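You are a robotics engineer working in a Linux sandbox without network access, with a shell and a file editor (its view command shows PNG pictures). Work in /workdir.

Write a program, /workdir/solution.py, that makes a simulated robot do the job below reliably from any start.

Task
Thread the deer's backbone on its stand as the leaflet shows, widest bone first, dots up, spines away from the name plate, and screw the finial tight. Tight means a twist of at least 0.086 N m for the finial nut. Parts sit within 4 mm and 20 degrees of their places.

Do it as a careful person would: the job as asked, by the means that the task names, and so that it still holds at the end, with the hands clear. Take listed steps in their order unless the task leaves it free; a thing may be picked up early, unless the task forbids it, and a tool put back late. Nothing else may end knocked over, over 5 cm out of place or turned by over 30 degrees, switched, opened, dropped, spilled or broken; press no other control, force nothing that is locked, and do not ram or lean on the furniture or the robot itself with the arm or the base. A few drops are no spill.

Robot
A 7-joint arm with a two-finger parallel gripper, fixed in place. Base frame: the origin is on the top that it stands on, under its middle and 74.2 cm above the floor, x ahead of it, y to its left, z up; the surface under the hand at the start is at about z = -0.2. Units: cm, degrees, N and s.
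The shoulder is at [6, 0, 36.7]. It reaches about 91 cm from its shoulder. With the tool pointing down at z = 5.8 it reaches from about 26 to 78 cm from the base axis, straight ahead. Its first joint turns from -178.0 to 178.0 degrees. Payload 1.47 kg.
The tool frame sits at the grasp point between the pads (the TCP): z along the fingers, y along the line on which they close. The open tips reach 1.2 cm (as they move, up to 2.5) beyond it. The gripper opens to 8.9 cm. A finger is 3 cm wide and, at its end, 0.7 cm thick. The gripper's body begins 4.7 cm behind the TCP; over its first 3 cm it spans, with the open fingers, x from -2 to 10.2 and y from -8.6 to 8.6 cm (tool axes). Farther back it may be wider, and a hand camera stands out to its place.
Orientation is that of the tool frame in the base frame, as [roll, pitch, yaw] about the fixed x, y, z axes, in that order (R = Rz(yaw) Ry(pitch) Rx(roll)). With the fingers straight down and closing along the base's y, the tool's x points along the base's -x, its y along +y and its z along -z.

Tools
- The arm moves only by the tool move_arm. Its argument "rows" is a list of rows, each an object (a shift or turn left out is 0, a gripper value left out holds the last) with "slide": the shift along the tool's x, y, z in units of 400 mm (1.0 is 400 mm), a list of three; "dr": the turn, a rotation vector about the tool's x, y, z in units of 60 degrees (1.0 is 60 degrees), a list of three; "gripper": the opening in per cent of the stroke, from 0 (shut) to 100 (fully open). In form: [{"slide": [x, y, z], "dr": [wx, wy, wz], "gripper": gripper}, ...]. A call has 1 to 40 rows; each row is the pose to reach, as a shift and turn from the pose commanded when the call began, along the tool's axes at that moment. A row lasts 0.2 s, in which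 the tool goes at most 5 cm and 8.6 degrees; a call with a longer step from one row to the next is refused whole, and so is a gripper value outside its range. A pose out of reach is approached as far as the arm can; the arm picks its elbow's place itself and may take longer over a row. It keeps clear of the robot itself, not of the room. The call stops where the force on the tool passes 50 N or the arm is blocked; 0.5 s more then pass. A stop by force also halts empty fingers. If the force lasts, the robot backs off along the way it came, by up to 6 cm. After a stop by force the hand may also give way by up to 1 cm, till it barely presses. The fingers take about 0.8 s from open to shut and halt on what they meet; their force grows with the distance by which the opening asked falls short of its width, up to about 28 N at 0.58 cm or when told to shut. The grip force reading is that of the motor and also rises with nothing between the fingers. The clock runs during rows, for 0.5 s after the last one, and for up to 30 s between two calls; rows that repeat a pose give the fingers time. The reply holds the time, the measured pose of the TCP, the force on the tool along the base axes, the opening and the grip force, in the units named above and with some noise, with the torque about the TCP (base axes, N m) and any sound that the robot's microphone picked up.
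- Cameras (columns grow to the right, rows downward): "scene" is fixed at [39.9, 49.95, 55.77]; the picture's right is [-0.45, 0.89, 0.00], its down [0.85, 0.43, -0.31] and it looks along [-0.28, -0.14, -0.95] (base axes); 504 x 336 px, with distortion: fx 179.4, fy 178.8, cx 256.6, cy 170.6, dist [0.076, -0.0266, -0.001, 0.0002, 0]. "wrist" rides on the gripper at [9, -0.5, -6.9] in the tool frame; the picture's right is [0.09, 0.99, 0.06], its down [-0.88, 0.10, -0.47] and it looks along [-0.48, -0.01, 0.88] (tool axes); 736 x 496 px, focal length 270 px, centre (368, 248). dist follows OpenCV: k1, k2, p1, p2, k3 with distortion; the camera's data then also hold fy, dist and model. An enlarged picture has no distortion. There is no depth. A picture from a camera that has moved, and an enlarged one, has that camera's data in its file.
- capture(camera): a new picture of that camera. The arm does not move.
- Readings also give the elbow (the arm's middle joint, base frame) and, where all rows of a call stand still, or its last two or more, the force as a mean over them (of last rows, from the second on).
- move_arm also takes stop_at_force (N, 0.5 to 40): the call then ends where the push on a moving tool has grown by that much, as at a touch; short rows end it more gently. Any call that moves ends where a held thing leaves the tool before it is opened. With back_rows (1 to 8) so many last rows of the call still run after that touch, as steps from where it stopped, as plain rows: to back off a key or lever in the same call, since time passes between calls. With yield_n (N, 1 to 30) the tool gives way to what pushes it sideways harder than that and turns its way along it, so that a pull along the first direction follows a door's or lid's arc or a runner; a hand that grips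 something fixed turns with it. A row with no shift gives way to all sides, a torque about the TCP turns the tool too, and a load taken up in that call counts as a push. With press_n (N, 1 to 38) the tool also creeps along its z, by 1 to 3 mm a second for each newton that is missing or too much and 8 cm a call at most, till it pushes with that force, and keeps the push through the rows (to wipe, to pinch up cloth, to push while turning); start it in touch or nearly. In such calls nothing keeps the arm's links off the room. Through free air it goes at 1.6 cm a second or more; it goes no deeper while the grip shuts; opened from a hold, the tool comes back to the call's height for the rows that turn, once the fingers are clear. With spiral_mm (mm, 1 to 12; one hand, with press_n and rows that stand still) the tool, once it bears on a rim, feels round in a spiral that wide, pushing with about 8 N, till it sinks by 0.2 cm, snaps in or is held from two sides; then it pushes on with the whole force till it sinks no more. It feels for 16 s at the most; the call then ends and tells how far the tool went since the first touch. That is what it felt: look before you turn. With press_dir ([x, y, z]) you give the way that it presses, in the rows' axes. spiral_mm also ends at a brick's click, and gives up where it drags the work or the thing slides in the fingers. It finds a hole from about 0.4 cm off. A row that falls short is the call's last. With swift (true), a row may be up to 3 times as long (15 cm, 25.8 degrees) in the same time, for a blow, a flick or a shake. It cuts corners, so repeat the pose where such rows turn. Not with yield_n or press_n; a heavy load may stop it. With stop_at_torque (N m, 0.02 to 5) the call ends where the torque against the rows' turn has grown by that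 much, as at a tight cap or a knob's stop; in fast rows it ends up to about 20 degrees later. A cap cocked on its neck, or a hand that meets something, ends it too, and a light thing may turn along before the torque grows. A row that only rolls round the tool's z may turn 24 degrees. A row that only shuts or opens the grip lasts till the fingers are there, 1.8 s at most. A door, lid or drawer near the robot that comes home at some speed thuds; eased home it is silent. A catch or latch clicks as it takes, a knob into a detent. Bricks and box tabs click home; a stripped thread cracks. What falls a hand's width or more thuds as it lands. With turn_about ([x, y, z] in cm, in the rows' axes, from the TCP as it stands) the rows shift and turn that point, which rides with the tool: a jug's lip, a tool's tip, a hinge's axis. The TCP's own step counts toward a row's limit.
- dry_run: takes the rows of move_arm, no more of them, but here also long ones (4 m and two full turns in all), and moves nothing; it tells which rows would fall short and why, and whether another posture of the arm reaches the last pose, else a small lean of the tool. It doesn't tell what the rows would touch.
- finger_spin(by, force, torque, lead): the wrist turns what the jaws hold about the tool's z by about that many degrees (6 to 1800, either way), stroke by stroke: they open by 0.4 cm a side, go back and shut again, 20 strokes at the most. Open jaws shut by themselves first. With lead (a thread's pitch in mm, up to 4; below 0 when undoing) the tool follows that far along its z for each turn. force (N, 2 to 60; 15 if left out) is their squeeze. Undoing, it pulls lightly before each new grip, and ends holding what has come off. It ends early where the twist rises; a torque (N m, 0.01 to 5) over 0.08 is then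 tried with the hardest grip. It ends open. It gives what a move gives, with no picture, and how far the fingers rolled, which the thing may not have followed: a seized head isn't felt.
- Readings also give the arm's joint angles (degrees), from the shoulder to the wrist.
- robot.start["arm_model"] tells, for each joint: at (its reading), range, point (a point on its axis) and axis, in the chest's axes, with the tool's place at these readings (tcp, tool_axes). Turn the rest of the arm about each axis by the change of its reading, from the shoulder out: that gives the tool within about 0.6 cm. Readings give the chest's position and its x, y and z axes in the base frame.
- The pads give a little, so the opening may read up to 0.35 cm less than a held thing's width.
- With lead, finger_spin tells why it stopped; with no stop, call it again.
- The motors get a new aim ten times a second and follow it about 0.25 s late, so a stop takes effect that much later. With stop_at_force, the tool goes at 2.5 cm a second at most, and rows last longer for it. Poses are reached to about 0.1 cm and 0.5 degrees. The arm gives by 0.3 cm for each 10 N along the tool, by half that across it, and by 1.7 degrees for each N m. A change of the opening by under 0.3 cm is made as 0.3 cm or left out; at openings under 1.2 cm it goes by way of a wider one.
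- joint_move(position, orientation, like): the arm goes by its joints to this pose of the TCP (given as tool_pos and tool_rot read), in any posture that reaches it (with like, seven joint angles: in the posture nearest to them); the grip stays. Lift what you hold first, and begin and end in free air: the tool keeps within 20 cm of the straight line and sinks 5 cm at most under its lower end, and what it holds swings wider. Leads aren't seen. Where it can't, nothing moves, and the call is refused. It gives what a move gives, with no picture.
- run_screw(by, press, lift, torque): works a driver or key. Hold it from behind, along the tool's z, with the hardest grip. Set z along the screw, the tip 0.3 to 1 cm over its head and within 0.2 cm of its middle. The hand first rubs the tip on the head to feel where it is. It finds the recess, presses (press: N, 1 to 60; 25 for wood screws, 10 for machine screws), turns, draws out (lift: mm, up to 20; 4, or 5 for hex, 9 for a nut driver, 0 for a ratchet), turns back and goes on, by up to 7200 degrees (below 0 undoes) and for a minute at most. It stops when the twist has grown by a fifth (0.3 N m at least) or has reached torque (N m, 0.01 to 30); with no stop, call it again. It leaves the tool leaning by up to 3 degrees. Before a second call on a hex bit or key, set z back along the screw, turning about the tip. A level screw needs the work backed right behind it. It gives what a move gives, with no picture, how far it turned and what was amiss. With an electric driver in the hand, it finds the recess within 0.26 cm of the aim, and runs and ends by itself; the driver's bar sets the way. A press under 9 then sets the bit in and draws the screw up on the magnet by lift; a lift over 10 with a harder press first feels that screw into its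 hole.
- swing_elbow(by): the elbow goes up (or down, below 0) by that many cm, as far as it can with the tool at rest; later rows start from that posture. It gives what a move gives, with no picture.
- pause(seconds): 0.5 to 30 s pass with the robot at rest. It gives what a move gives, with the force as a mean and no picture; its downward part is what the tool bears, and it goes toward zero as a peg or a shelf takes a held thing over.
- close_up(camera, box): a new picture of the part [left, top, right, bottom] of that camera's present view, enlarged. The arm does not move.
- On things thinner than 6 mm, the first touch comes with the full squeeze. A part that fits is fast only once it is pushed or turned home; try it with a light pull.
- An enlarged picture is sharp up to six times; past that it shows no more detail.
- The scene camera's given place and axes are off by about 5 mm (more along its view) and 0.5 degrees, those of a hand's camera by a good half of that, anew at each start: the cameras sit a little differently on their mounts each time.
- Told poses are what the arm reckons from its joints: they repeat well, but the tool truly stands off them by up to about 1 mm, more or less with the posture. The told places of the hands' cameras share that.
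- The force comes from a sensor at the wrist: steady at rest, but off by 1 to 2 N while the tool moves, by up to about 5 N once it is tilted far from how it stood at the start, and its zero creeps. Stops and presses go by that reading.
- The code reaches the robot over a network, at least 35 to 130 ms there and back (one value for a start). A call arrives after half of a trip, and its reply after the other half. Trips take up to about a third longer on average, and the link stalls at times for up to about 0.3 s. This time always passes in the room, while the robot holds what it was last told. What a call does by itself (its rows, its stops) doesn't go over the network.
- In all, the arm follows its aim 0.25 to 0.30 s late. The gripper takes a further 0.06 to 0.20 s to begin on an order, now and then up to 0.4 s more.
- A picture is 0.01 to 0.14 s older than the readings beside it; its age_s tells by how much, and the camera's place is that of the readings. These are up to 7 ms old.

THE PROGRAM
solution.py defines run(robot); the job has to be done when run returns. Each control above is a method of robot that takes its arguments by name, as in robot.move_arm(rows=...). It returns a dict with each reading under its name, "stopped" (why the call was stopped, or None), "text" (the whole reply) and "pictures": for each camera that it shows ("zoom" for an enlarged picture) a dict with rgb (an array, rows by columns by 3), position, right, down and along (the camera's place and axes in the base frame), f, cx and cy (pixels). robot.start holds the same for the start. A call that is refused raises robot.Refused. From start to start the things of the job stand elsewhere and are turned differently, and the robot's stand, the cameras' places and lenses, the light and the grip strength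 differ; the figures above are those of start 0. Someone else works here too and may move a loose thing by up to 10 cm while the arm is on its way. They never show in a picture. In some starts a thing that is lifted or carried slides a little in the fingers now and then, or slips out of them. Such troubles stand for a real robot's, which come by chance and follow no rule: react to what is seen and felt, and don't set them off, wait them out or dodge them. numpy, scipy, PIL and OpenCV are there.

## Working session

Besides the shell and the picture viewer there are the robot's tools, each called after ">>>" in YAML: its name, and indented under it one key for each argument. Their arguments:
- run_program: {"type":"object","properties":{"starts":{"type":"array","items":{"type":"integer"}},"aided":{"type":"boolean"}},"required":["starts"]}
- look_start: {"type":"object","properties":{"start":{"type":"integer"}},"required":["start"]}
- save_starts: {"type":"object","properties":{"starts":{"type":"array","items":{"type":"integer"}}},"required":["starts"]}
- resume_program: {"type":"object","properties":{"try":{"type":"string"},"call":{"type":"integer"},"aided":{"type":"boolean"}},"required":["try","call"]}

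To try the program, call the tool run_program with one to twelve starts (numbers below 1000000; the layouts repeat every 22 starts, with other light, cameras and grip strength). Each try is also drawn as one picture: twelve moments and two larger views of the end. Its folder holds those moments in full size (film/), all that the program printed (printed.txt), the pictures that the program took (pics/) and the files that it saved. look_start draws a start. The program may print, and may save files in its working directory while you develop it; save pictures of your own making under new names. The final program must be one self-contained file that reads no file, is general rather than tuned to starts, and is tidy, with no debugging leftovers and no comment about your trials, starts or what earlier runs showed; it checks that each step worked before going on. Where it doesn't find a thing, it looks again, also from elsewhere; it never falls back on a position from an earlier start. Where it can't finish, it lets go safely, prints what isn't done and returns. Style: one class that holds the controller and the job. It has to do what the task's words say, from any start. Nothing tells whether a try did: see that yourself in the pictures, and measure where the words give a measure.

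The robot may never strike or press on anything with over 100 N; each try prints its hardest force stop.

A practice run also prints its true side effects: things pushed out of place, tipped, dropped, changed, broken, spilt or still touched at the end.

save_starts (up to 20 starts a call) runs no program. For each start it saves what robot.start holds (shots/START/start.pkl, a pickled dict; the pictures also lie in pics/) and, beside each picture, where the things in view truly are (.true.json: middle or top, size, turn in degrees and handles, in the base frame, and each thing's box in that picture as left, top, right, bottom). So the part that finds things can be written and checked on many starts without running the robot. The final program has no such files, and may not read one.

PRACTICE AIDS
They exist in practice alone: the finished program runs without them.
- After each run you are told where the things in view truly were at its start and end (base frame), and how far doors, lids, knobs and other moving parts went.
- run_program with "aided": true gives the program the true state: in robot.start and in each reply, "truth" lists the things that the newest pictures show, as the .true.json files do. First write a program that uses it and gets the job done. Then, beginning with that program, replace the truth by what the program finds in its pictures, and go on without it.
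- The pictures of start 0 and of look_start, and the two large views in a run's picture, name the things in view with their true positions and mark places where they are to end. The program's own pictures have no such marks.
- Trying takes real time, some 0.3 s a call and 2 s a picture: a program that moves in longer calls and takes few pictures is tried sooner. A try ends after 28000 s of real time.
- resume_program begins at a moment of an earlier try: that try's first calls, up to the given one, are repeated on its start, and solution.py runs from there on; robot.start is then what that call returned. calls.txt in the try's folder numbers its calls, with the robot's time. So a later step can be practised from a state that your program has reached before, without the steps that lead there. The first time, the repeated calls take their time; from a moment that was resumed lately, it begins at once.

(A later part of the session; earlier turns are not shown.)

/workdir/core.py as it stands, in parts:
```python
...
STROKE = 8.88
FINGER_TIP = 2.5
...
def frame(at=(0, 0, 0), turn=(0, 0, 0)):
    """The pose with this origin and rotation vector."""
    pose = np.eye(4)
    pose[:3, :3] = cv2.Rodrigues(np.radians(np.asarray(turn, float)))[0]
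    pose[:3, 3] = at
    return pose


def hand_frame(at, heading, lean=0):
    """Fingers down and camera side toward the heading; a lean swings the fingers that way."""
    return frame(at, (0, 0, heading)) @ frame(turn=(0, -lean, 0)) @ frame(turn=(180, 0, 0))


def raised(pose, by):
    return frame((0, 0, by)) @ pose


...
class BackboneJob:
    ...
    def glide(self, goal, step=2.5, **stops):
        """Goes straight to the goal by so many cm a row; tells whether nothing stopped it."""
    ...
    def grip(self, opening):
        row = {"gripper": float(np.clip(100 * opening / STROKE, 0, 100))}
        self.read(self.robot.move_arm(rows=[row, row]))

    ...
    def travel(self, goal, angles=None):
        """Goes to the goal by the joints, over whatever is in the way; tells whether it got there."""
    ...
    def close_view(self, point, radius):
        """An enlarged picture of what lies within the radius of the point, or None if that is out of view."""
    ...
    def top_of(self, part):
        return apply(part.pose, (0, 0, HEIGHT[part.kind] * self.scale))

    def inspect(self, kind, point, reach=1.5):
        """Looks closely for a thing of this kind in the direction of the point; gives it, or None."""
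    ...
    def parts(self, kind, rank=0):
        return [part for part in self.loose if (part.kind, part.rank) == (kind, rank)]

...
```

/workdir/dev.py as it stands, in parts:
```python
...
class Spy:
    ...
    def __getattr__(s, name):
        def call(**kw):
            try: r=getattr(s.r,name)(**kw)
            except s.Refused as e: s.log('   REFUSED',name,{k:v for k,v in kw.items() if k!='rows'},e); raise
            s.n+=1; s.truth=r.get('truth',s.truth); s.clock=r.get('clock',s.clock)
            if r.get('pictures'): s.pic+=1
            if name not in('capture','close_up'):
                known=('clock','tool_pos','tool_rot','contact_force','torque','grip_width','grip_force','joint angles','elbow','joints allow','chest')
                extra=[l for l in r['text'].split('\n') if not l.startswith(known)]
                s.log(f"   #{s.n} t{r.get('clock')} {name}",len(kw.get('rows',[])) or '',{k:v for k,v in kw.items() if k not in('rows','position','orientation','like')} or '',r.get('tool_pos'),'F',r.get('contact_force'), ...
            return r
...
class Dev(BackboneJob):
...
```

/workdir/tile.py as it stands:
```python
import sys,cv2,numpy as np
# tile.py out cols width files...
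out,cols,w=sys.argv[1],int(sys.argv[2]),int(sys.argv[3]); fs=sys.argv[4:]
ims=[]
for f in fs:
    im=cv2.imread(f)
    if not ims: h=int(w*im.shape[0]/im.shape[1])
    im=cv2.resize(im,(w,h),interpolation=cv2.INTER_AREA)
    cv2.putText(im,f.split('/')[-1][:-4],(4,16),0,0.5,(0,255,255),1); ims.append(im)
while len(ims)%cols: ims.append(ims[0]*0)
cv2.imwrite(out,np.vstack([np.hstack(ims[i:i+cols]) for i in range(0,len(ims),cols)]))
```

```bash
cd /workdir && sed -n '/> add disc 0/,$p' runs/010_start14/trace.txt | cut -c1-200 | head -90; ls runs/010_start14/o04* runs/010_start14/o05*; python3 tile.py v/a.png 3 600 runs/010_start14/o04[5-9]*.jpg runs/010_start14/o05*.jpg
```

```text
> add disc 0
> fetch disc 0
< rank_grips [34] (0.2s)
> pick disc0 [ 26.   -25.24   1.23] yaw 0.0 tilt 0.0 [34]
   #76 t88.6 move_arm 2  [50.19, 1.84, 23.89] F [0.0, 0.4, 0.0] Tz 0.0 w 4.21  ['mean force: [0.22, 0.42, -0.01]']
   #77 t90.7 joint_move   [24.95, -26.18, 14.02] F [1.0, 0.7, -0.2] Tz 0.0 w 4.21 q [ -34    1  -29  152   34   40 -138]  
   #78 t92.1 joint_move   [24.96, -26.26, 8.39] F [0.8, 0.6, -0.2] Tz 0.0 w 4.21 q [ -62   13    0  150   43   32 -147]  
   #79 t93.2 pause  {'seconds': 0.5} [24.96, -26.26, 8.42] F [1.0, 0.6, -0.3] Tz 0.01 w 4.21  ['mean force: [0.97, 0.6, -0.28]']
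  match disc pic44 score 0.78 [ 26.   -25.24   1.2 ]
  refine disc pic[44] q0.80 [ 25.97 -25.27   1.09] yaw 0.0 tilt 0.0 d [-0.03 -0.03 -0.11]
< inspect disc0 [ 25.99 -25.25   1.2 ] yaw 0.0 tilt 0.0 (0.7s)
   #81 t94.6 move_arm 3  [25.03, -26.28, 5.88] F [0.3, 0.7, -0.1] Tz -0.02 w 4.21  
   #82 t96.8 move_arm 8 {'stop_at_force': 6} [24.98, -26.29, 3.36] F [0.6, 0.8, 0.0] Tz -0.01 w 4.21  
   #83 t98.4 move_arm 2  [24.98, -26.28, 3.36] F [0.4, 0.7, 0.5] Tz -0.02 w 2.59  ['mean force: [0.48, 0.62, 0.24]']
   #84 t100.5 move_arm 7  [25.0, -26.15, 8.37] F [0.4, 0.8, 0.1] Tz -0.03 w 2.45  
  match disc pic45 score 0.71 [ 25.92 -25.27   6.19]
  refine disc pic[45] q0.74 [ 25.88 -25.27   6.41] yaw -0.5 tilt 12.4 d [-0.04  0.    0.23]
held True ([0.413, 0.028, 2.254], 'axis', array([32.44,  1.03]))
< pick True (17.1s)
< fetch None (17.3s)
> thread 4.699999999999999
   #86 t101.7 joint_move   [25.0, -26.18, 13.95] F [1.1, 0.2, -0.1] Tz 0.02 w 2.48 q [ -61    1   -3  152   34   40 -138]  
   #87 t104.6 joint_move   [50.18, 1.74, 23.89] F [-0.3, 0.0, 0.0] Tz 0.0 w 2.48 q [ -25    2   27  131   -1   48 -124]  
  match stand pic46 score 0.76 [43.37  2.94 -0.38]
  refine stand pic[46] q0.96 [43.54  2.99 -0.64] yaw 37.1 tilt 0.0 d [ 0.17  0.05 -0.26]
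< inspect stand0 [43.55  3.04 -0.38] yaw 37.1 tilt 0.0 (0.9s)
  match tip pic47 score 0.77 [43.58  3.09 -0.32]
   #90 t107.2 move_arm 5  [42.98, -3.61, 23.93] F [0.2, 0.5, 0.3] Tz 0.01 w 2.48  
  match tip pic48 score 0.74 [43.53  3.06 -0.32]
  refine tip pic[47, 48] q0.83 [43.57  3.06 -0.37] yaw -142.9 tilt 0.0 d [ 0.01 -0.01 -0.06]
< locate_rod True (12.7s)
  match disc pic49 score 0.78 [42.68 -3.29 21.65]
  refine disc pic[49] q0.75 [42.6  -3.2  21.81] yaw 75.5 tilt 36.1 d [-0.09  0.1   0.16]
held True ([0.543, 0.019, 2.096], 'axis', array([33.79,  1.85]))
   #93 t109.4 move_arm 6  [44.56, 1.66, 20.56] F [1.1, 0.4, -1.2] Tz 0.15 w 2.48  
   #94 t110.4 move_arm 2  [44.5, 1.68, 18.17] F [1.2, 0.9, -0.9] Tz 0.19 w 2.48  
  match disc pic50 score 0.70 [43.64  3.05 16.8 ]
  refine disc pic[50] q0.62 [43.52  3.07 16.8 ] yaw 82.4 tilt 4.9 d [-0.12  0.02 -0.  ]
held True ([0.542, 0.014, 2.096], 'axis', array([32.82, -2.98]))
   #96 t111.6 move_arm 2  [44.63, 1.73, 17.99] F [0.8, 0.5, -1.4] Tz 0.14 w 2.48  
< lowest_height 6.562991021774567 (0.0s)
   #97 t115.8 move_arm 18 {'stop_at_force': 4} [44.62, 1.79, 15.99] F [0.7, 0.2, -0.9] Tz 0.15 w 2.45  
   #98 t116.8 move_arm 24 {'stop_at_force': 5} [44.61, 1.79, 15.04] F [1.2, 0.4, -1.3] Tz 0.15 w 2.77 STOP stopped in row 3: the held thing left the tool; the commanded pose is now the measured one ['
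   #99 t118.6 move_arm 6  [44.61, 1.82, 21.84] F [0.9, 0.6, -0.9] Tz 0.14 w 2.66  
< thread False (27.5s)
> thread 4.699999999999999
   #100 t120.0 joint_move   [50.14, 1.8, 23.85] F [0.1, 0.8, 0.3] Tz 0.0 w 2.66 q [  -2    2    4  131    0   48 -125]  
  match stand pic51 score 0.75 [43.36  2.92 -0.38]
  refine stand pic[51] q0.95 [43.54  3.   -0.65] yaw 37.1 tilt 0.0 d [ 0.17  0.07 -0.27]
< inspect stand0 [43.55  3.05 -0.38] yaw 37.1 tilt 0.0 (0.7s)
  match tip pic52 score 0.75 [43.57  3.07 -0.37]
   #103 t121.9 move_arm 5  [43.02, -3.64, 23.83] F [0.0, 0.4, 0.0] Tz 0.0 w 2.66  
  match tip pic53 score 0.73 [43.65  3.06 -0.37]
  refine tip pic[52, 53] q0.81 [43.58  3.07 -0.3 ] yaw -142.9 tilt 0.0 d [-0.03  0.01  0.08]
< locate_rod True (5.2s)
  match disc pic54 score 0.75 [42.88 -3.36 21.77]
  refine disc pic[54] q0.89 [42.65 -3.   22.2 ] yaw 82.2 tilt 39.7 d [-0.22  0.36  0.43]
held True ([0.726, 0.121, 1.669], 'axis', array([ 33.24, -15.16]))
   #106 t124.0 move_arm 6  [44.65, 1.89, 20.19] F [1.5, 0.5, -0.9] Tz 0.19 w 2.66  
   #107 t125.0 move_arm 2  [44.62, 1.91, 17.76] F [1.1, 0.7, -0.6] Tz 0.18 w 2.66  
  match disc pic55 score 0.63 [43.59  3.11 16.9 ]
  refine disc pic[55] q0.65 [43.6   3.11 16.92] yaw 82.1 tilt 8.0 d [ 0.01 -0.    0.02]
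held True ([0.73, 0.123, 1.645], 'axis', array([38.52, -9.18]))
   #109 t126.4 move_arm 3  [44.64, 1.71, 17.46] F [1.8, 0.4, -1.2] Tz 0.22 w 2.66  
< lowest_height 7.206414816382175 (0.0s)
   #110 t130.8 move_arm 19 {'stop_at_force': 4} [44.57, 1.7, 15.38] F [0.9, 0.4, -1.0] Tz 0.17 w 2.66  
   #111 t135.8 move_arm 22 {'stop_at_force': 5} [44.6, 1.77, 7.11] F [1.3, 0.5, -1.1] Tz 0.2 w 2.63  
   #112 t137.2 move_arm 2  [44.59, 1.77, 7.11] F [1.1, 0.2, -0.9] Tz 0.17 w 4.03  ['mean force: [1.22, 0.35, -1.04]']
   #113 t140.1 move_arm 11  [44.58, 1.75, 21.92] F [1.3, 0.5, -1.3] Tz 0.19 w 4.03  
< thread True (21.5s)
   #114 t142.1 move_arm 7  [50.23, 1.8, 23.92] F [-0.3, 0.2, 0.3] Tz 0.0 w 4.03  
  match disc pic56 score 0.72 [43.55  3.13  4.07]
  refine disc pic[56] q0.72 [43.56  3.1   3.97] yaw -142.9 tilt 0.0 d [ 0.02 -0.03 -0.1 ]
< is_seated True (1.9s)
< add None (68.3s)
=== STEP 4 after call 115
> add bone 1
> fetch bone 1
< rank_grips [0] (0.0s)
> pick bone1 [ 15.84 -20.38  -0.38] yaw -55.2 tilt 0.0 [0]
< pick False (0.0s)
< rank_grips [0] (0.0s)
> pick bone1 [ 15.84 -20.38  -0.38] yaw -55.2 tilt 0.0 [0]
< pick False (0.0s)
< rank_grips [0] (0.0s)
> pick bone1 [ 15.84 -20.38  -0.38] yaw -55.2 tilt 0.0 [0]
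< pick False (0.0s)
< rank_grips [0] (0.0s)
> pick bone1 [ 15.84 -20.38  -0.38] yaw -55.2 tilt 0.0 [0]
< pick False (0.0s)
runs/010_start14/o040_tip.jpg
runs/010_start14/o041_bone.jpg
runs/010_start14/o042_bone.jpg
runs/010_start14/o043_bone.jpg
runs/010_start14/o044_disc.jpg
runs/010_start14/o045_disc.jpg
runs/010_start14/o046_stand.jpg
runs/010_start14/o047_tip.jpg
runs/010_start14/o048_tip.jpg
runs/010_start14/o049_disc.jpg
runs/010_start14/o050_disc.jpg
runs/010_start14/o051_stand.jpg
runs/010_start14/o052_tip.jpg
runs/010_start14/o053_tip.jpg
runs/010_start14/o054_disc.jpg
runs/010_start14/o055_disc.jpg
runs/010_start14/o056_disc.jpg
```

View /workdir/v/a.png

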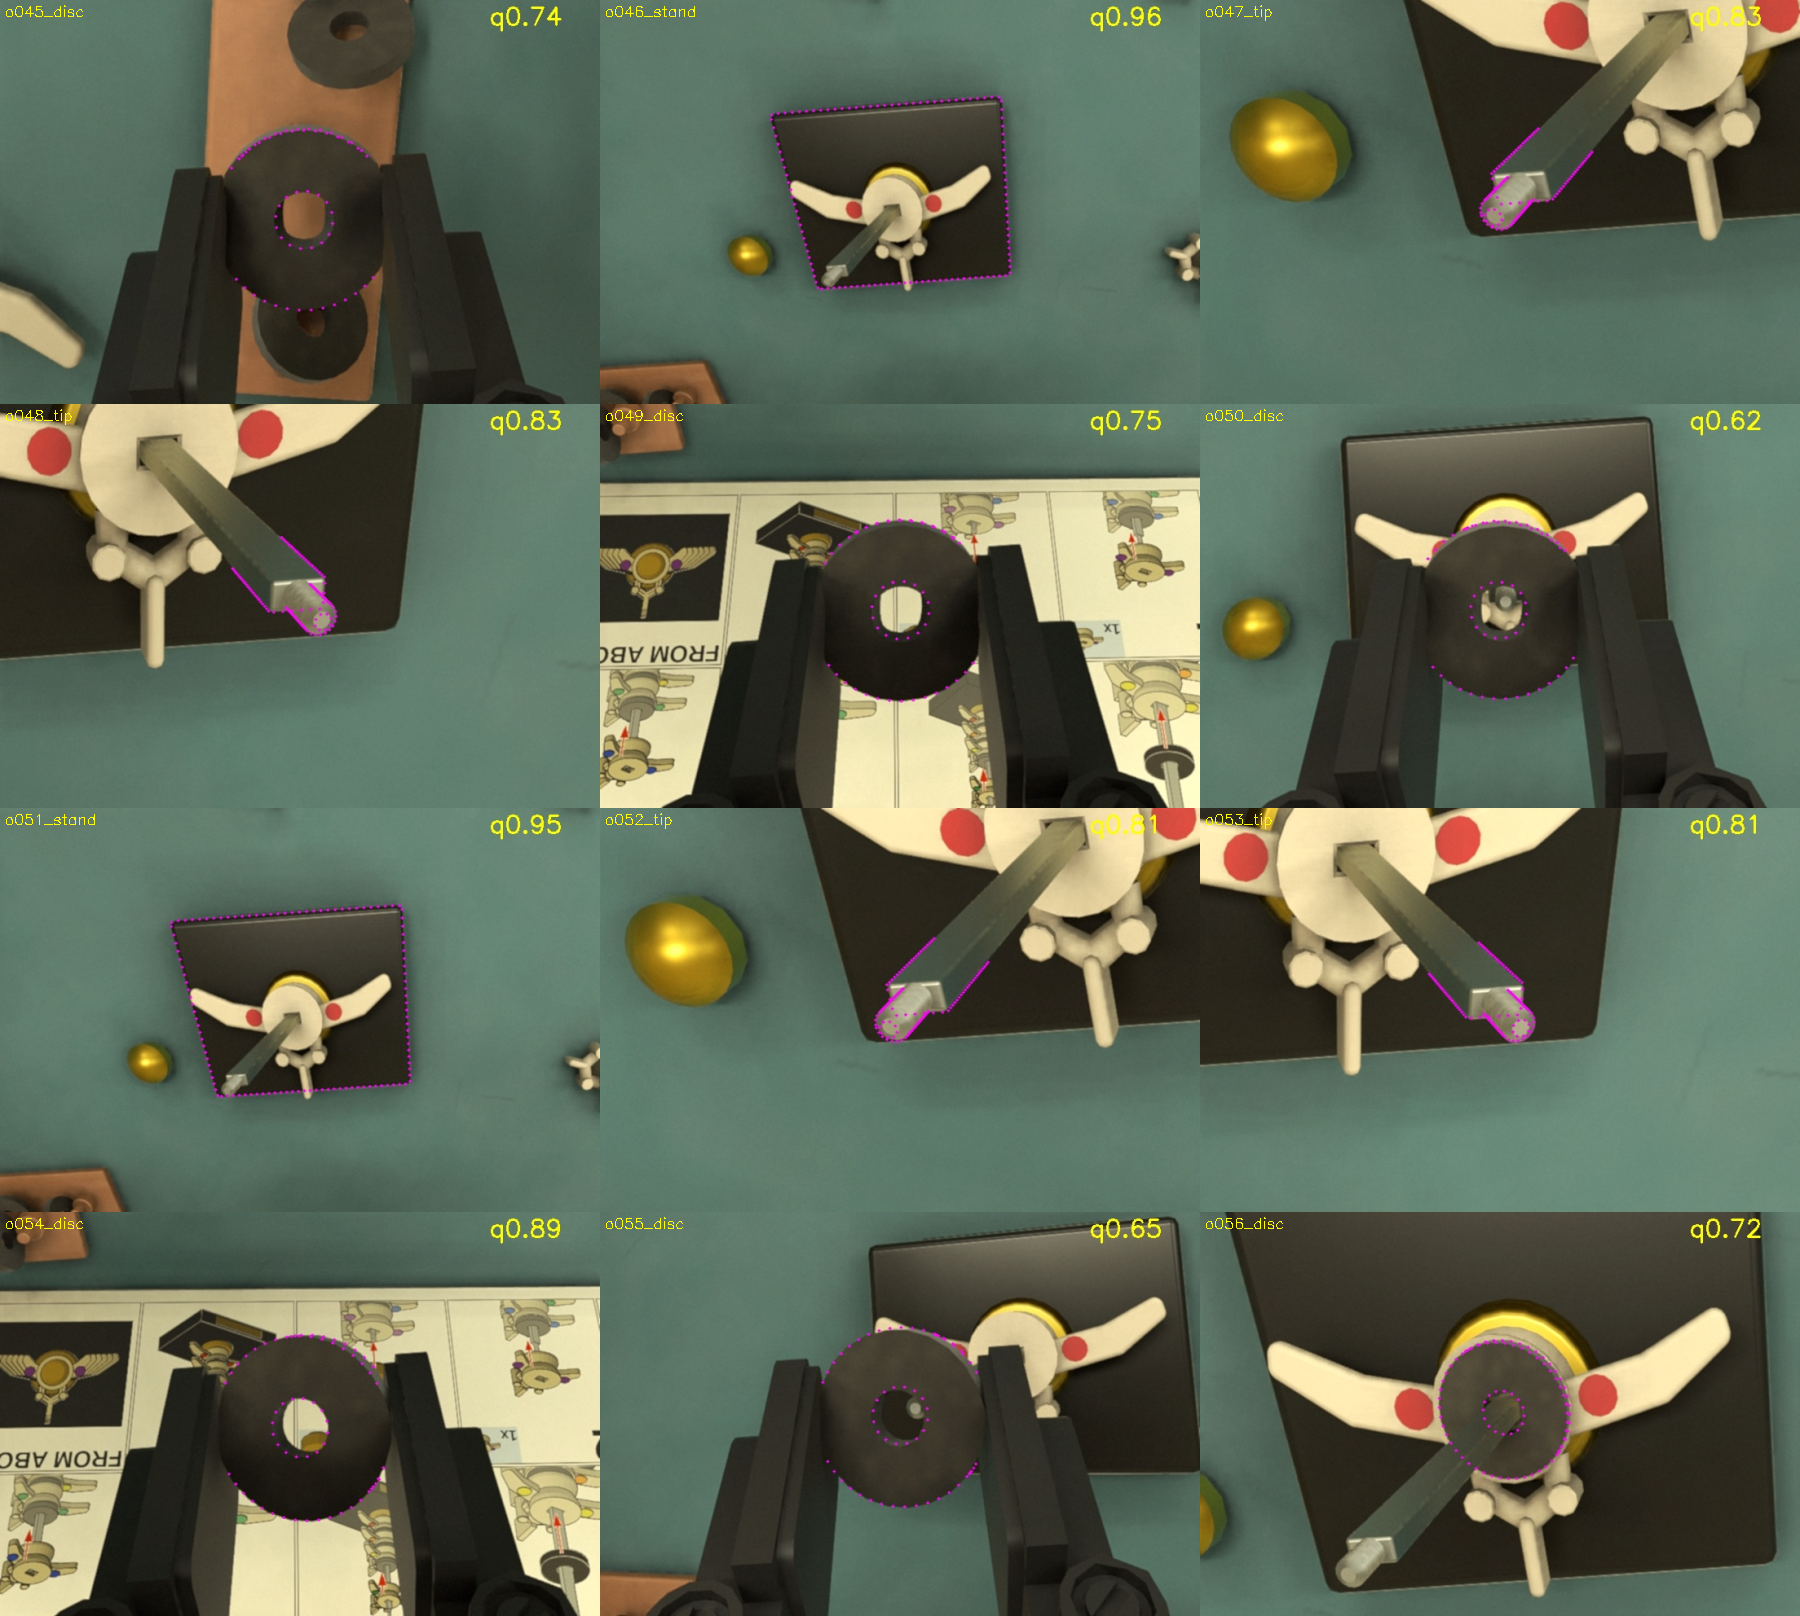

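```bash
cd /workdir && grep -n "STEP" runs/010_start14/trace.txt; grep "#98 " runs/010_start14/trace.txt
sed -i "s/'w',r.get('grip_width'),/'w',r.get('grip_width'),r.get('grip_force'),/" dev.py
cat > exp_head.py <<'EOF'
def load(robot,run,k):
    j=Dev(Spy(robot)); j.__dict__.update(pickle.load(open(f'/workdir/runs/{run}/state{k}.pkl','rb'))); return j
NP=[0]
def snap(j,tag,point,r=2.6):
    v=j.close_view(point,r); im=np.uint8(255*(v.image[...,::-1]/255.)**0.55).copy(); cv2.putText(im,tag,(10,70),0,1,(0,255,255),2); cv2.imwrite(f'e{NP[0]:02d}.jpg',im); NP[0]+=1
EOF
cat > exp.py <<'EOF'
def run(robot):
    j=load(robot,'010_start14',3)
    discs=sorted(j.parts('disc'),key=lambda p:-p.pose[0,3])
    W=3*j.scale; print(W)
    for d,h in zip(discs,(41,131,86,108)):
        goal=hand_frame(d.pose[:3,3]+(0,0,0.05),h,15)@frame((-0.3,0,-FINGER_TIP))
        j.grip(W+1.2); j.travel(raised(goal,5))
        s=j.inspect('disc',j.top_of(d)); goal=s.pose@inv(d.pose)@goal
        j.glide(goal,0.8)
        for q in (0.03,0.07,0.14):
            t=time.time()
            r=j.robot.move_arm(rows=[{'gripper':100*(W-q)/STROKE}]*2); out=[(r['grip_width'],r['grip_force'])]
            r=j.robot.pause(seconds=0.5); out.append((r['grip_width'],r['grip_force']))
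            j.glide(raised(goal,0.25),0.1); r=j.robot.pause(seconds=0.5); out.append((r['grip_width'],r['grip_force']))
            snap(j,f'h{h} q{q}',j.top_of(d))
            tr=min((x for x in j.robot.truth if x['name']=='felt disc'),key=lambda x:norm(np.array(x.get('middle',x.get('centre')))[:2]-d.pose[:2,3]))
            print(h,q,out,tr.get('middle',tr.get('centre')),tr['size'],[x.get('middle',x.get('centre')) for x in j.robot.truth if 'board' in x['name']],'%.0fs'%(time.time()-t))
            j.glide(goal); j.grip(W+0.6)
        j.glide(raised(goal,5))
EOF
cat core.py dev.py exp_head.py exp.py > solution.py
```

```text
173:=== STEP 2 after call 50
224:=== STEP 3 after call 75
300:=== STEP 4 after call 115
   #98 t116.8 move_arm 24 {'stop_at_force': 5} [44.61, 1.79, 15.04] F [1.2, 0.4, -1.3] Tz 0.15 w 2.77 STOP stopped in row 3: the held thing left the tool; the commanded pose is now the measured one ['stopped in row 3: the held thing left the tool; the commanded pose is now the measured one']
```

>>> resume_program:
  try: "010_start14"
  call: 75
  aided: true

```text
start 14: the program ran to its end; ended at 201 s after 105 calls; force stops 0; side effects: none; picture: runs/011_start14/film.png
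truly, at the start (base frame, cm): red-dotted vertebra middle [73.4, 18.0, 0.5], turned 64.0 degrees; felt disc middle [36.9, -15.8, 1.4], turned -139.0 degrees; orange-dotted vertebra middle [16.9, -19.7, 0.5], turned -55.0 degrees; felt disc middle [33.3, -18.9, 1.4], turned -139.0 degrees; yellow-dotted vertebra middle [35.5, 14.5, 0.5], turned 89.0 degrees; felt disc middle [29.7, -22.1, 1.4], turned -139.0 degrees; green-dotted vertebra middle [60.6, 36.2, 0.5], turned 16.0 degrees; felt disc middle [26.0, -25.3, 1.4], turned -139.0 degrees; blue-dotted vertebra middle [49.1, 20.8, 0.5], turned -138.0 degrees; felt disc middle [22.4, -28.5, 1.4], turned -139.0 degrees; purple-dotted vertebra middle [61.1, 10.4, 0.5], turned 111.0 degrees; finial nut middle [37.3, -4.8, 0.6], turned 47.0 degrees; backbone stand middle [43.6, 3.1, 8.0], turned -143.0 degrees
truly, at the end (base frame, cm): felt disc middle [37.0, -15.8, 1.4], turned -139.0 degrees; orange-dotted vertebra middle [16.9, -19.7, 0.5], turned -55.0 degrees; felt disc middle [33.4, -19.0, 1.4], turned -139.0 degrees; felt disc middle [29.7, -22.1, 1.4], turned -139.0 degrees; felt disc middle [26.1, -25.3, 1.4], turned -139.0 degrees; felt disc middle [22.4, -28.5, 1.4], turned -139.0 degrees; purple-dotted vertebra middle [61.1, 10.4, 0.5], turned 111.0 degrees; disc board middle [29.7, -22.1, 0.8], turned -139.0 degrees; backbone leaflet middle [57.5, -19.3, 12.3], turned -147.0 degrees; backbone stand middle [43.6, 3.1, 8.0], turned -143.0 degrees
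2.7889895211591247
41 0.03 [(2.81, 0.0), (2.81, 0.0), (2.81, 0.1)] [37.0, -15.8, 1.4] [2.8, 2.8, 0.5] [[29.7, -22.1, 0.8]] 6s
41 0.07 [(2.74, 0.0), (2.74, 0.9), (2.74, 0.6)] [37.0, -15.8, 1.8] [2.8, 2.8, 0.5] [[29.7, -22.1, 0.8]] 5s
41 0.14 [(2.59, 0.1), (2.59, 0.2), (2.59, 0.3)] [37.0, -15.8, 1.9] [2.8, 2.8, 0.5] [[29.7, -22.1, 0.8]] 13s
131 0.03 [(2.77, 1.7), (2.77, 1.4), (2.77, 1.2)] [33.3, -19.0, 1.7] [2.8, 2.8, 0.5] [[29.7, -22.1, 0.8]] 5s
131 0.07 [(2.66, 1.0), (2.66, 0.4), (2.66, 0.3)] [33.3, -19.0, 1.8] [2.8, 2.8, 0.5] [[29.7, -22.1, 0.8]] 5s
131 0.14 [(2.59, 4.0), (2.59, 4.4), (2.59, 4.4)] [33.4, -19.0, 1.9] [2.8, 2.8, 0.5] [[29.7, -22.1, 1.0]] 14s
86 0.03 [(2.77, 0.5), (2.77, 0.2), (2.77, 0.2)] [29.7, -22.1, 1.7] [2.8, 2.8, 0.5] [[29.7, -22.1, 0.8]] 7s
86 0.07 [(2.77, 2.5), (2.77, 3.3), (2.77, 3.2)] [29.7, -22.2, 1.7] [2.8, 2.8, 0.5] [[29.7, -22.1, 0.8]] 6s
86 0.14 [(2.77, 2.8), (2.77, 2.9), (2.77, 3.0)] [29.7, -22.2, 1.7] [2.8, 2.8, 0.5] [[29.7, -22.1, 0.8]] 6s
108 0.03 [(2.77, 0.0), (2.77, 0.1), (2.77, 0.1)] [26.1, -25.3, 1.4] [2.8, 2.8, 0.5] [[29.7, -22.1, 0.8]] 4s
108 0.07 [(2.66, 0.0), (2.66, 0.0), (2.66, 0.1)] [26.1, -25.2, 1.4] [2.8, 2.8, 0.5] [[29.7, -22.1, 0.8]] 4s
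108 0.14 [(2.66, 0.1), (2.66, 0.0), (2.66, 0.0)] [26.1, -25.3, 1.4] [2.8, 2.8, 0.5] [[29.7, -22.1, 0.8]] 4s
```

```bash
cd /workdir && python3 tile.py v/a.png 3 600 runs/011_start14/e*.jpg; tail -42 runs/011_start14/trace.txt | cut -c1-170
```

```text
   #60 t153.6 move_arm 4  [29.63, -23.01, 3.82] F [0.1, 0.5, -0.7] Tz 0.01 w 2.77 0.3  
   #61 t154.7 pause  {'seconds': 0.5} [29.63, -23.01, 3.82] F [0.1, 0.6, -0.5] Tz 0.01 w 2.77 0.2  ['mean force: [0.13, 0.39, -0.67]']
   #63 t155.8 move_arm 2  [29.58, -23.11, 3.55] F [0.6, 0.2, -0.5] Tz 0.03 w 2.77 0.1  
   #64 t157.2 move_arm 2  [29.59, -23.1, 3.55] F [0.7, 0.6, -0.6] Tz 0.04 w 3.35 0.1  ['mean force: [0.64, 0.49, -0.57]']
   #65 t158.5 move_arm 2  [29.59, -23.1, 3.54] F [0.7, 0.3, -0.7] Tz 0.04 w 2.77 2.5  ['mean force: [0.67, 0.47, -0.57]']
   #66 t159.7 pause  {'seconds': 0.5} [29.59, -23.1, 3.55] F [0.9, 0.5, -0.5] Tz 0.04 w 2.77 3.3  ['mean force: [0.67, 0.47, -0.58]']
   #67 t161.2 move_arm 4  [29.59, -23.1, 3.85] F [1.1, 0.4, -0.5] Tz 0.05 w 2.77 2.3  
   #68 t162.3 pause  {'seconds': 0.5} [29.59, -23.1, 3.84] F [0.8, 0.3, -0.5] Tz 0.04 w 2.77 3.2  ['mean force: [0.94, 0.42, -0.52]']
   #70 t163.4 move_arm 2  [29.63, -23.0, 3.58] F [0.5, 0.6, -0.9] Tz 0.03 w 2.77 2.7  
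   #71 t164.7 move_arm 2  [29.63, -23.0, 3.58] F [0.6, 0.4, -0.7] Tz 0.03 w 3.35 0.1  ['mean force: [0.46, 0.46, -0.58]']
   #72 t165.9 move_arm 2  [29.63, -22.99, 3.57] F [0.2, 0.6, -0.5] Tz 0.02 w 2.77 2.8  ['mean force: [0.45, 0.46, -0.58]']
   #73 t167.0 pause  {'seconds': 0.5} [29.63, -22.99, 3.57] F [0.2, 0.4, -0.7] Tz 0.02 w 2.77 2.9  ['mean force: [0.45, 0.43, -0.57]']
   #74 t168.4 move_arm 4  [29.58, -23.06, 3.82] F [1.0, 0.4, -0.7] Tz 0.05 w 2.77 2.6  
   #75 t169.5 pause  {'seconds': 0.5} [29.59, -23.06, 3.82] F [1.0, 0.4, -0.8] Tz 0.05 w 2.77 3.0  ['mean force: [0.9, 0.48, -0.78]']
   #77 t170.7 move_arm 2  [29.58, -23.03, 3.61] F [0.4, 0.2, -0.7] Tz 0.02 w 2.77 2.7  
   #78 t171.9 move_arm 2  [29.58, -23.02, 3.59] F [0.8, 0.4, -0.5] Tz 0.04 w 3.35 0.1  ['mean force: [0.65, 0.41, -0.55]']
   #79 t173.1 move_arm 3  [29.5, -23.02, 8.64] F [0.5, 0.5, -0.7] Tz 0.03 w 3.35 0.1  
   #80 t174.3 move_arm 2  [29.51, -23.03, 8.64] F [0.5, 0.7, -0.4] Tz 0.03 w 3.96 0.1  ['mean force: [0.46, 0.52, -0.4]']
   #81 t175.4 joint_move   [26.32, -26.17, 8.62] F [0.8, 0.2, -0.6] Tz 0.05 w 3.96 0.0 q [ -52   15   -1  144    8   35 -170]  
  match disc pic14 score 0.78 [ 26.08 -25.23   1.2 ]
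  refine disc pic[14] q0.86 [ 26.11 -25.26   1.1 ] yaw 0.0 tilt 0.0 d [ 0.02 -0.04 -0.1 ]
< inspect disc0 [ 26.1  -25.23   1.2 ] yaw 0.0 tilt 0.0 (0.7s)
   #83 t177.8 move_arm 8  [26.41, -26.07, 3.57] F [0.7, 0.0, -0.5] Tz 0.04 w 3.96 0.0  
   #84 t179.0 move_arm 2  [26.41, -26.07, 3.56] F [0.4, 0.2, -0.3] Tz 0.04 w 2.77 0.0  ['mean force: [0.45, 0.03, -0.46]']
   #85 t180.1 pause  {'seconds': 0.5} [26.41, -26.07, 3.57] F [0.4, 0.1, -0.2] Tz 0.03 w 2.77 0.1  ['mean force: [0.46, 0.03, -0.48]']
   #86 t181.5 move_arm 4  [26.33, -26.1, 3.79] F [1.0, 0.2, -0.9] Tz 0.06 w 2.77 0.0  
   #87 t182.6 pause  {'seconds': 0.5} [26.34, -26.11, 3.78] F [0.6, 0.7, -0.7] Tz 0.05 w 2.77 0.1  ['mean force: [0.81, 0.49, -0.64]']
   #89 t183.8 move_arm 2  [26.35, -26.12, 3.56] F [0.5, 0.6, -0.6] Tz 0.04 w 2.77 0.0  
   #90 t185.0 move_arm 2  [26.33, -26.12, 3.63] F [0.8, 0.3, -0.7] Tz 0.05 w 3.35 0.0  ['mean force: [0.72, 0.42, -0.63]']
   #91 t186.2 move_arm 2  [26.33, -26.12, 3.63] F [0.7, 0.2, -0.9] Tz 0.05 w 2.66 0.0  ['mean force: [0.75, 0.41, -0.66]']
   #92 t187.3 pause  {'seconds': 0.5} [26.33, -26.12, 3.63] F [0.6, 0.5, -0.6] Tz 0.05 w 2.66 0.0  ['mean force: [0.72, 0.42, -0.66]']
   #93 t188.8 move_arm 4  [26.44, -26.11, 3.89] F [0.4, 0.1, -0.7] Tz 0.03 w 2.66 0.0  
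   #94 t189.8 pause  {'seconds': 0.5} [26.43, -26.11, 3.89] F [0.7, 0.0, -0.9] Tz 0.04 w 2.66 0.1  ['mean force: [0.46, 0.09, -0.79]']
   #96 t191.0 move_arm 2  [26.43, -26.1, 3.58] F [0.6, -0.4, -0.2] Tz 0.03 w 2.66 0.2  
   #97 t192.2 move_arm 2  [26.41, -26.1, 3.58] F [0.7, 0.1, -0.3] Tz 0.04 w 3.35 0.0  ['mean force: [0.78, 0.05, -0.42]']
   #98 t193.4 move_arm 2  [26.41, -26.09, 3.58] F [0.7, 0.2, -0.5] Tz 0.04 w 2.66 0.1  ['mean force: [0.79, 0.09, -0.47]']
   #99 t194.5 pause  {'seconds': 0.5} [26.41, -26.09, 3.58] F [0.7, 0.1, -0.4] Tz 0.04 w 2.66 0.0  ['mean force: [0.79, 0.12, -0.49]']
   #100 t195.9 move_arm 4  [26.35, -26.13, 3.8] F [1.0, 0.4, -1.1] Tz 0.06 w 2.66 0.1  
   #101 t197.0 pause  {'seconds': 0.5} [26.35, -26.13, 3.79] F [0.7, 0.5, -0.8] Tz 0.05 w 2.66 0.0  ['mean force: [0.85, 0.36, -0.93]']
   #103 t198.2 move_arm 2  [26.36, -26.13, 3.59] F [0.5, 0.0, -0.7] Tz 0.04 w 2.66 0.1  
   #104 t199.4 move_arm 2  [26.36, -26.14, 3.59] F [0.7, 0.0, -0.5] Tz 0.04 w 3.35 0.1  ['mean force: [0.63, 0.09, -0.62]']
   #105 t200.6 move_arm 3  [26.37, -26.09, 8.64] F [0.2, 0.1, -0.5] Tz 0.02 w 3.35 0.1  
```

View /workdir/v/a.png

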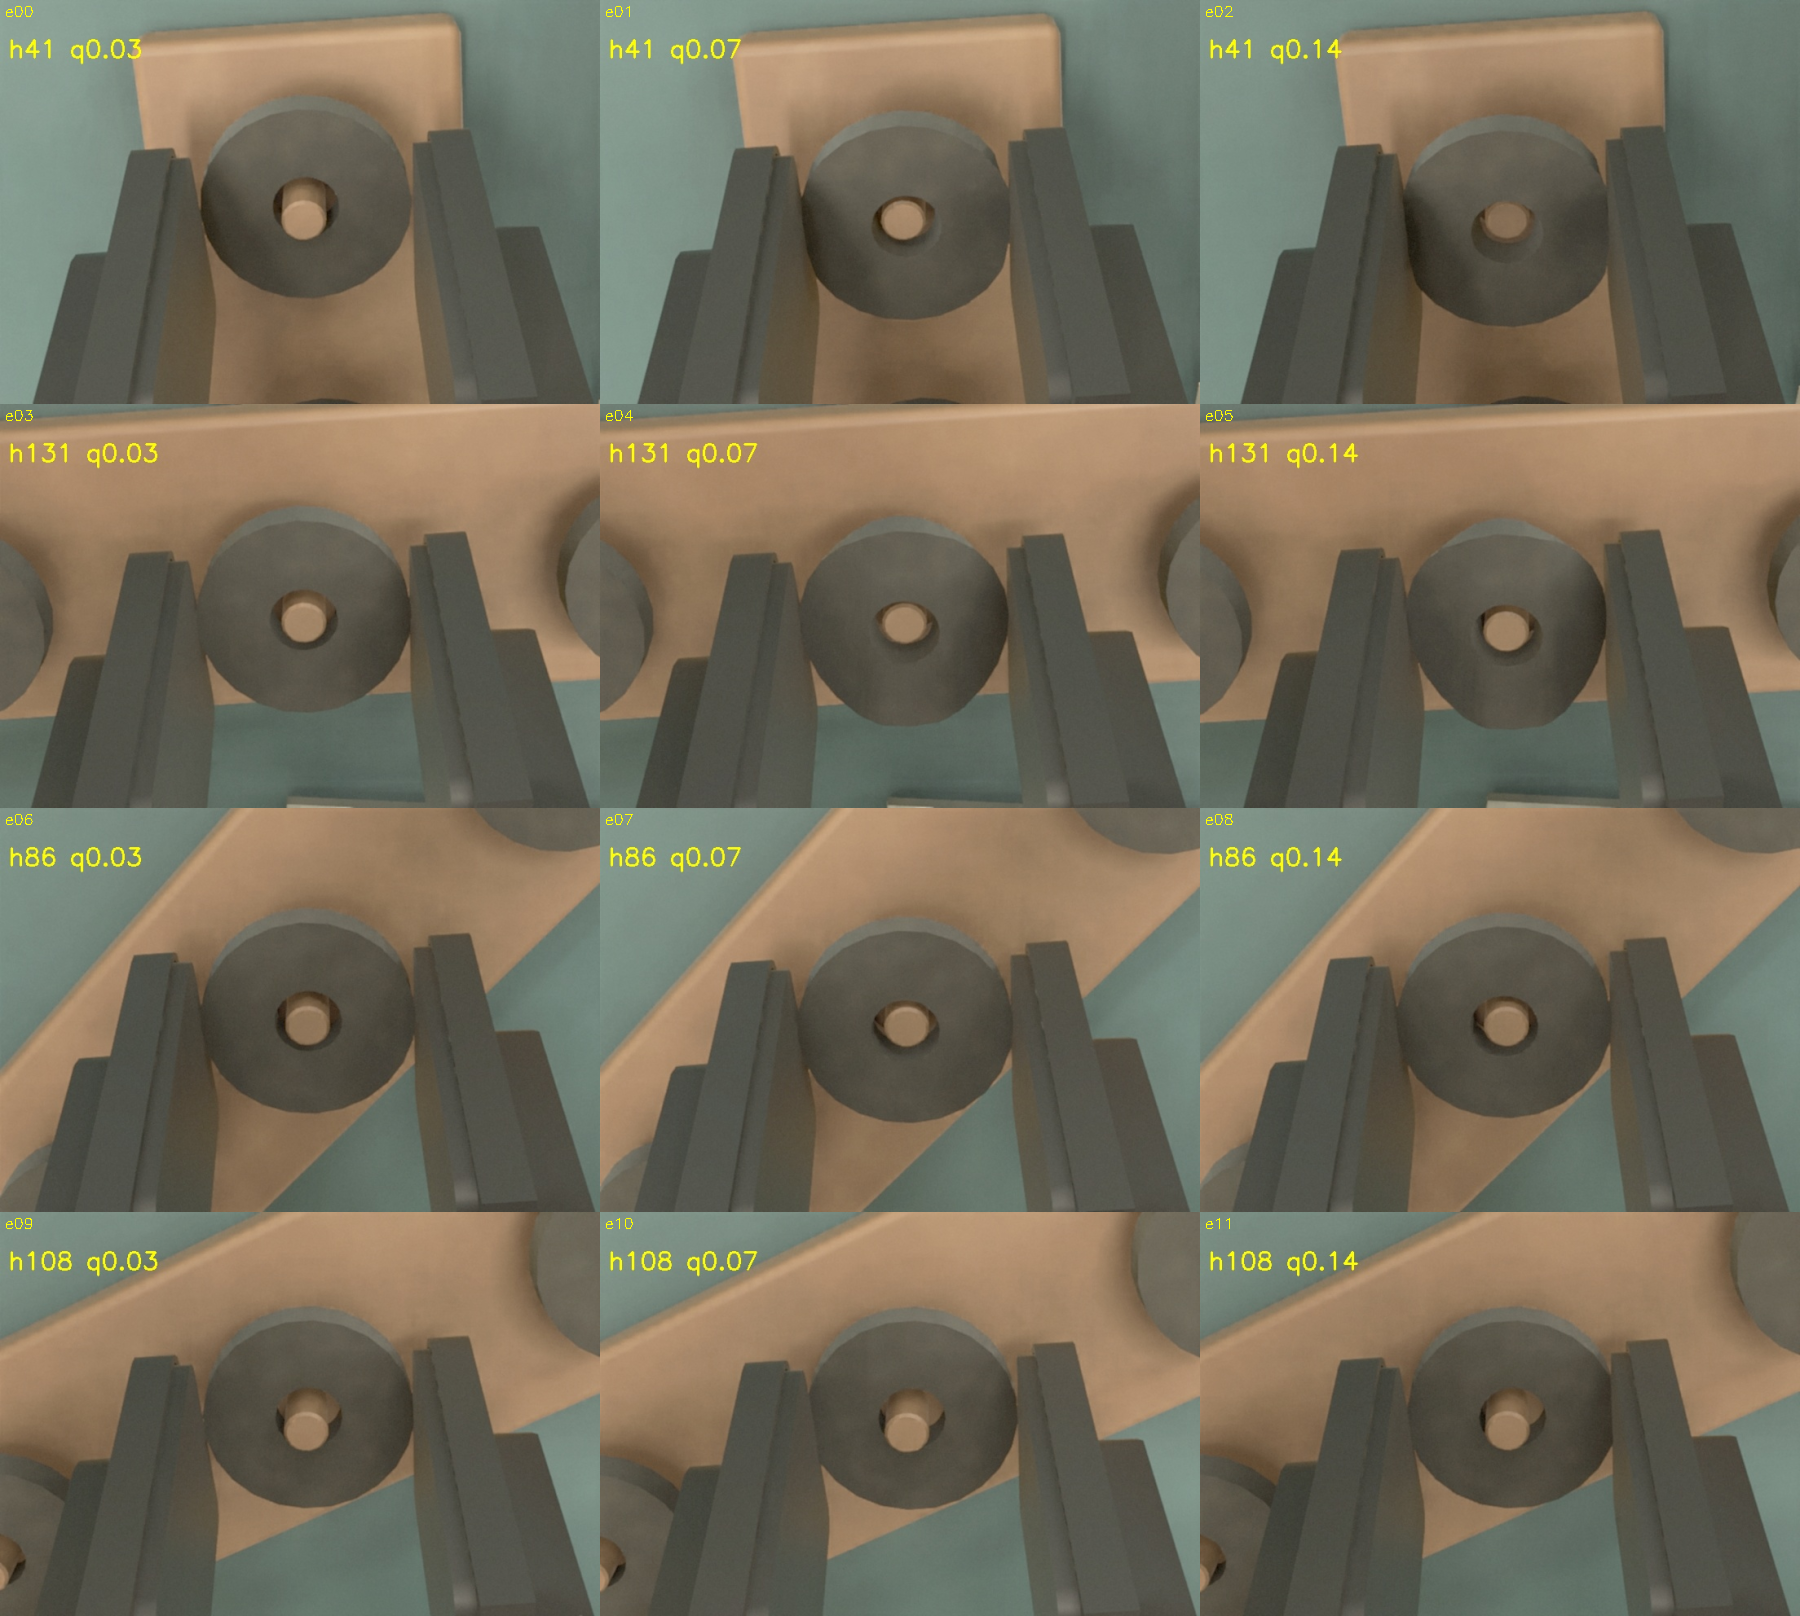

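```bash
cd /workdir && python3 - <<'EOF'
import pickle
L=pickle.load(open('layouts.pkl','rb'))
for k in (L if isinstance(L,dict) else range(len(L))):
    v=L[k]; v=list(v.values()) if isinstance(v,dict) else v
    if k==0: print(v[0])
    print(k,[(t['name'][:6],t.get('turn',t.get('turn_deg',t.get('yaw')))) for t in v if 'disc' in t['name']])
EOF
cat > exp.py <<'EOF'
def run(robot):
    j=load(robot,'010_start14',3)
    discs=sorted(j.parts('disc'),key=lambda p:-p.pose[0,3])
    W=3*j.scale; print(W)
    for d,(h,qs) in zip(discs,((63.5,(.27,.35,.5)),(108.5,(.27,.35,.5)),(86,(.27,.5,2.7)),(76,(.1,.2,.35)),(-4,(.1,.2,.35)))):
        goal=hand_frame(d.pose[:3,3]+(0,0,0.0),h,15)@frame((-0.3,0,-FINGER_TIP))
        j.grip(W+1.2); print(j.travel(raised(goal,5)))
        s=j.inspect('disc',j.top_of(d)); goal=s.pose@inv(d.pose)@goal
        j.glide(goal,0.8)
        for q in qs:
            t=time.time()
            r=j.robot.move_arm(rows=[{'gripper':100*(W-q)/STROKE}]*2); out=[(r['grip_width'],r['grip_force'])]
            j.glide(raised(goal,0.25),0.1); r=j.robot.pause(seconds=0.5); out.append((r['grip_width'],r['grip_force']))
            snap(j,f'h{h} q{q}',j.top_of(d))
            tr=min((x for x in j.robot.truth if x['name']=='felt disc'),key=lambda x:norm(np.array(x.get('middle',x.get('centre')))[:2]-d.pose[:2,3]))
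            print(h,q,out,tr.get('middle',tr.get('centre')),[v for k,v in tr.items() if 'turn' in k or 'yaw' in k],[x.get('middle',x.get('centre')) for x in j.robot.truth if 'board' in x['name']],'%.0fs'%(time.time()-t))
            j.glide(goal); j.grip(W+0.6)
        j.glide(raised(goal,5))
EOF
cat core.py dev.py exp_head.py exp.py > solution.py
```

```text
{'name': 'red-dotted vertebra', 'centre': [44.9, 51.7, 0.7], 'size': [10.8, 6.3, 1.9], 'yaw': 103.0, 'tilt': 0, 'foot_top_z': [-0.2, 1.6], 'box': [581, 197, 652, 241]}
0 [('felt d', -94.0), ('felt d', -94.0), ('felt d', -94.0), ('felt d', -94.0), ('felt d', -94.0), ('disc b', -94.0)]
1 [('felt d', -34.0), ('felt d', -34.0), ('felt d', -34.0), ('felt d', -34.0), ('felt d', -34.0), ('disc b', -34.0)]
2 [('felt d', 171.0), ('felt d', 171.0), ('felt d', 171.0), ('felt d', 171.0), ('felt d', 171.0), ('disc b', 171.0)]
3 [('felt d', -55.0), ('felt d', -55.0), ('felt d', -55.0), ('felt d', -55.0), ('felt d', -55.0), ('disc b', -55.0), ('felt d', -55.0)]
4 [('felt d', -44.0), ('felt d', -44.0), ('felt d', -44.0), ('felt d', -44.0), ('felt d', -44.0), ('disc b', -44.0), ('felt d', -44.0), ('felt d', -44.0), ('felt d', -44.0), ('felt d', -44.0), ('felt d', -44.0)]
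5 [('felt d', -50.0), ('felt d', -50.0), ('felt d', -50.0), ('felt d', -50.0), ('felt d', -50.0), ('disc b', -50.0)]
6 [('felt d', -91.0), ('felt d', -91.0), ('felt d', -91.0), ('felt d', -91.0), ('felt d', -91.0), ('disc b', -91.0)]
7 [('felt d', -57.0), ('felt d', -57.0), ('felt d', -57.0), ('felt d', -57.0), ('felt d', -57.0), ('disc b', -57.0)]
8 [('felt d', -30.0), ('felt d', -30.0), ('felt d', -30.0), ('felt d', -30.0), ('felt d', -30.0), ('disc b', -30.0)]
9 [('felt d', -87.0), ('felt d', -87.0), ('felt d', -87.0), ('felt d', -87.0), ('felt d', -87.0), ('disc b', -87.0), ('felt d', -87.0), ('felt d', -87.0)]
10 [('felt d', -58.0), ('felt d', -58.0), ('felt d', -58.0), ('felt d', -58.0), ('felt d', -58.0), ('felt d', -58.0), ('felt d', -58.0), ('disc b', -58.0)]
11 [('felt d', -41.0), ('felt d', -41.0), ('felt d', -41.0), ('felt d', -41.0), ('felt d', -41.0), ('disc b', -41.0)]
12 [('felt d', -98.0), ('felt d', -98.0), ('felt d', -98.0), ('felt d', -98.0), ('felt d', -98.0), ('disc b', -98.0)]
13 [('felt d', -67.0), ('felt d', -67.0), ('felt d', -67.0), ('felt d', -67.0), ('felt d', -67.0), ('felt d', -67.0), ('disc b', -67.0)]
14 [('felt d', -139.0), ('felt d', -139.0), ('felt d', -139.0), ('felt d', -139.0), ('felt d', -139.0), ('disc b', -139.0)]
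15 [('felt d', -35.0), ('felt d', -35.0), ('felt d', -35.0), ('felt d', -35.0), ('felt d', -35.0), ('disc b', -35.0)]
16 [('felt d', -168.0), ('felt d', -168.0), ('felt d', -168.0), ('felt d', -168.0), ('felt d', -168.0), ('disc b', -168.0)]
17 [('felt d', -104.0), ('felt d', -104.0), ('felt d', -104.0), ('felt d', -104.0), ('felt d', -104.0), ('disc b', -104.0)]
18 [('felt d', -69.0), ('felt d', -69.0), ('felt d', -69.0), ('felt d', -69.0), ('felt d', -69.0)]
19 [('felt d', -48.0), ('felt d', -48.0), ('felt d', -48.0), ('felt d', -48.0), ('felt d', -48.0), ('disc b', -48.0)]
20 [('felt d', -141.0), ('felt d', -141.0), ('felt d', -141.0), ('felt d', -141.0), ('felt d', -141.0)]
21 [('felt d', -47.0), ('felt d', -47.0), ('felt d', -47.0), ('felt d', -47.0), ('felt d', -47.0), ('disc b', -47.0)]
```

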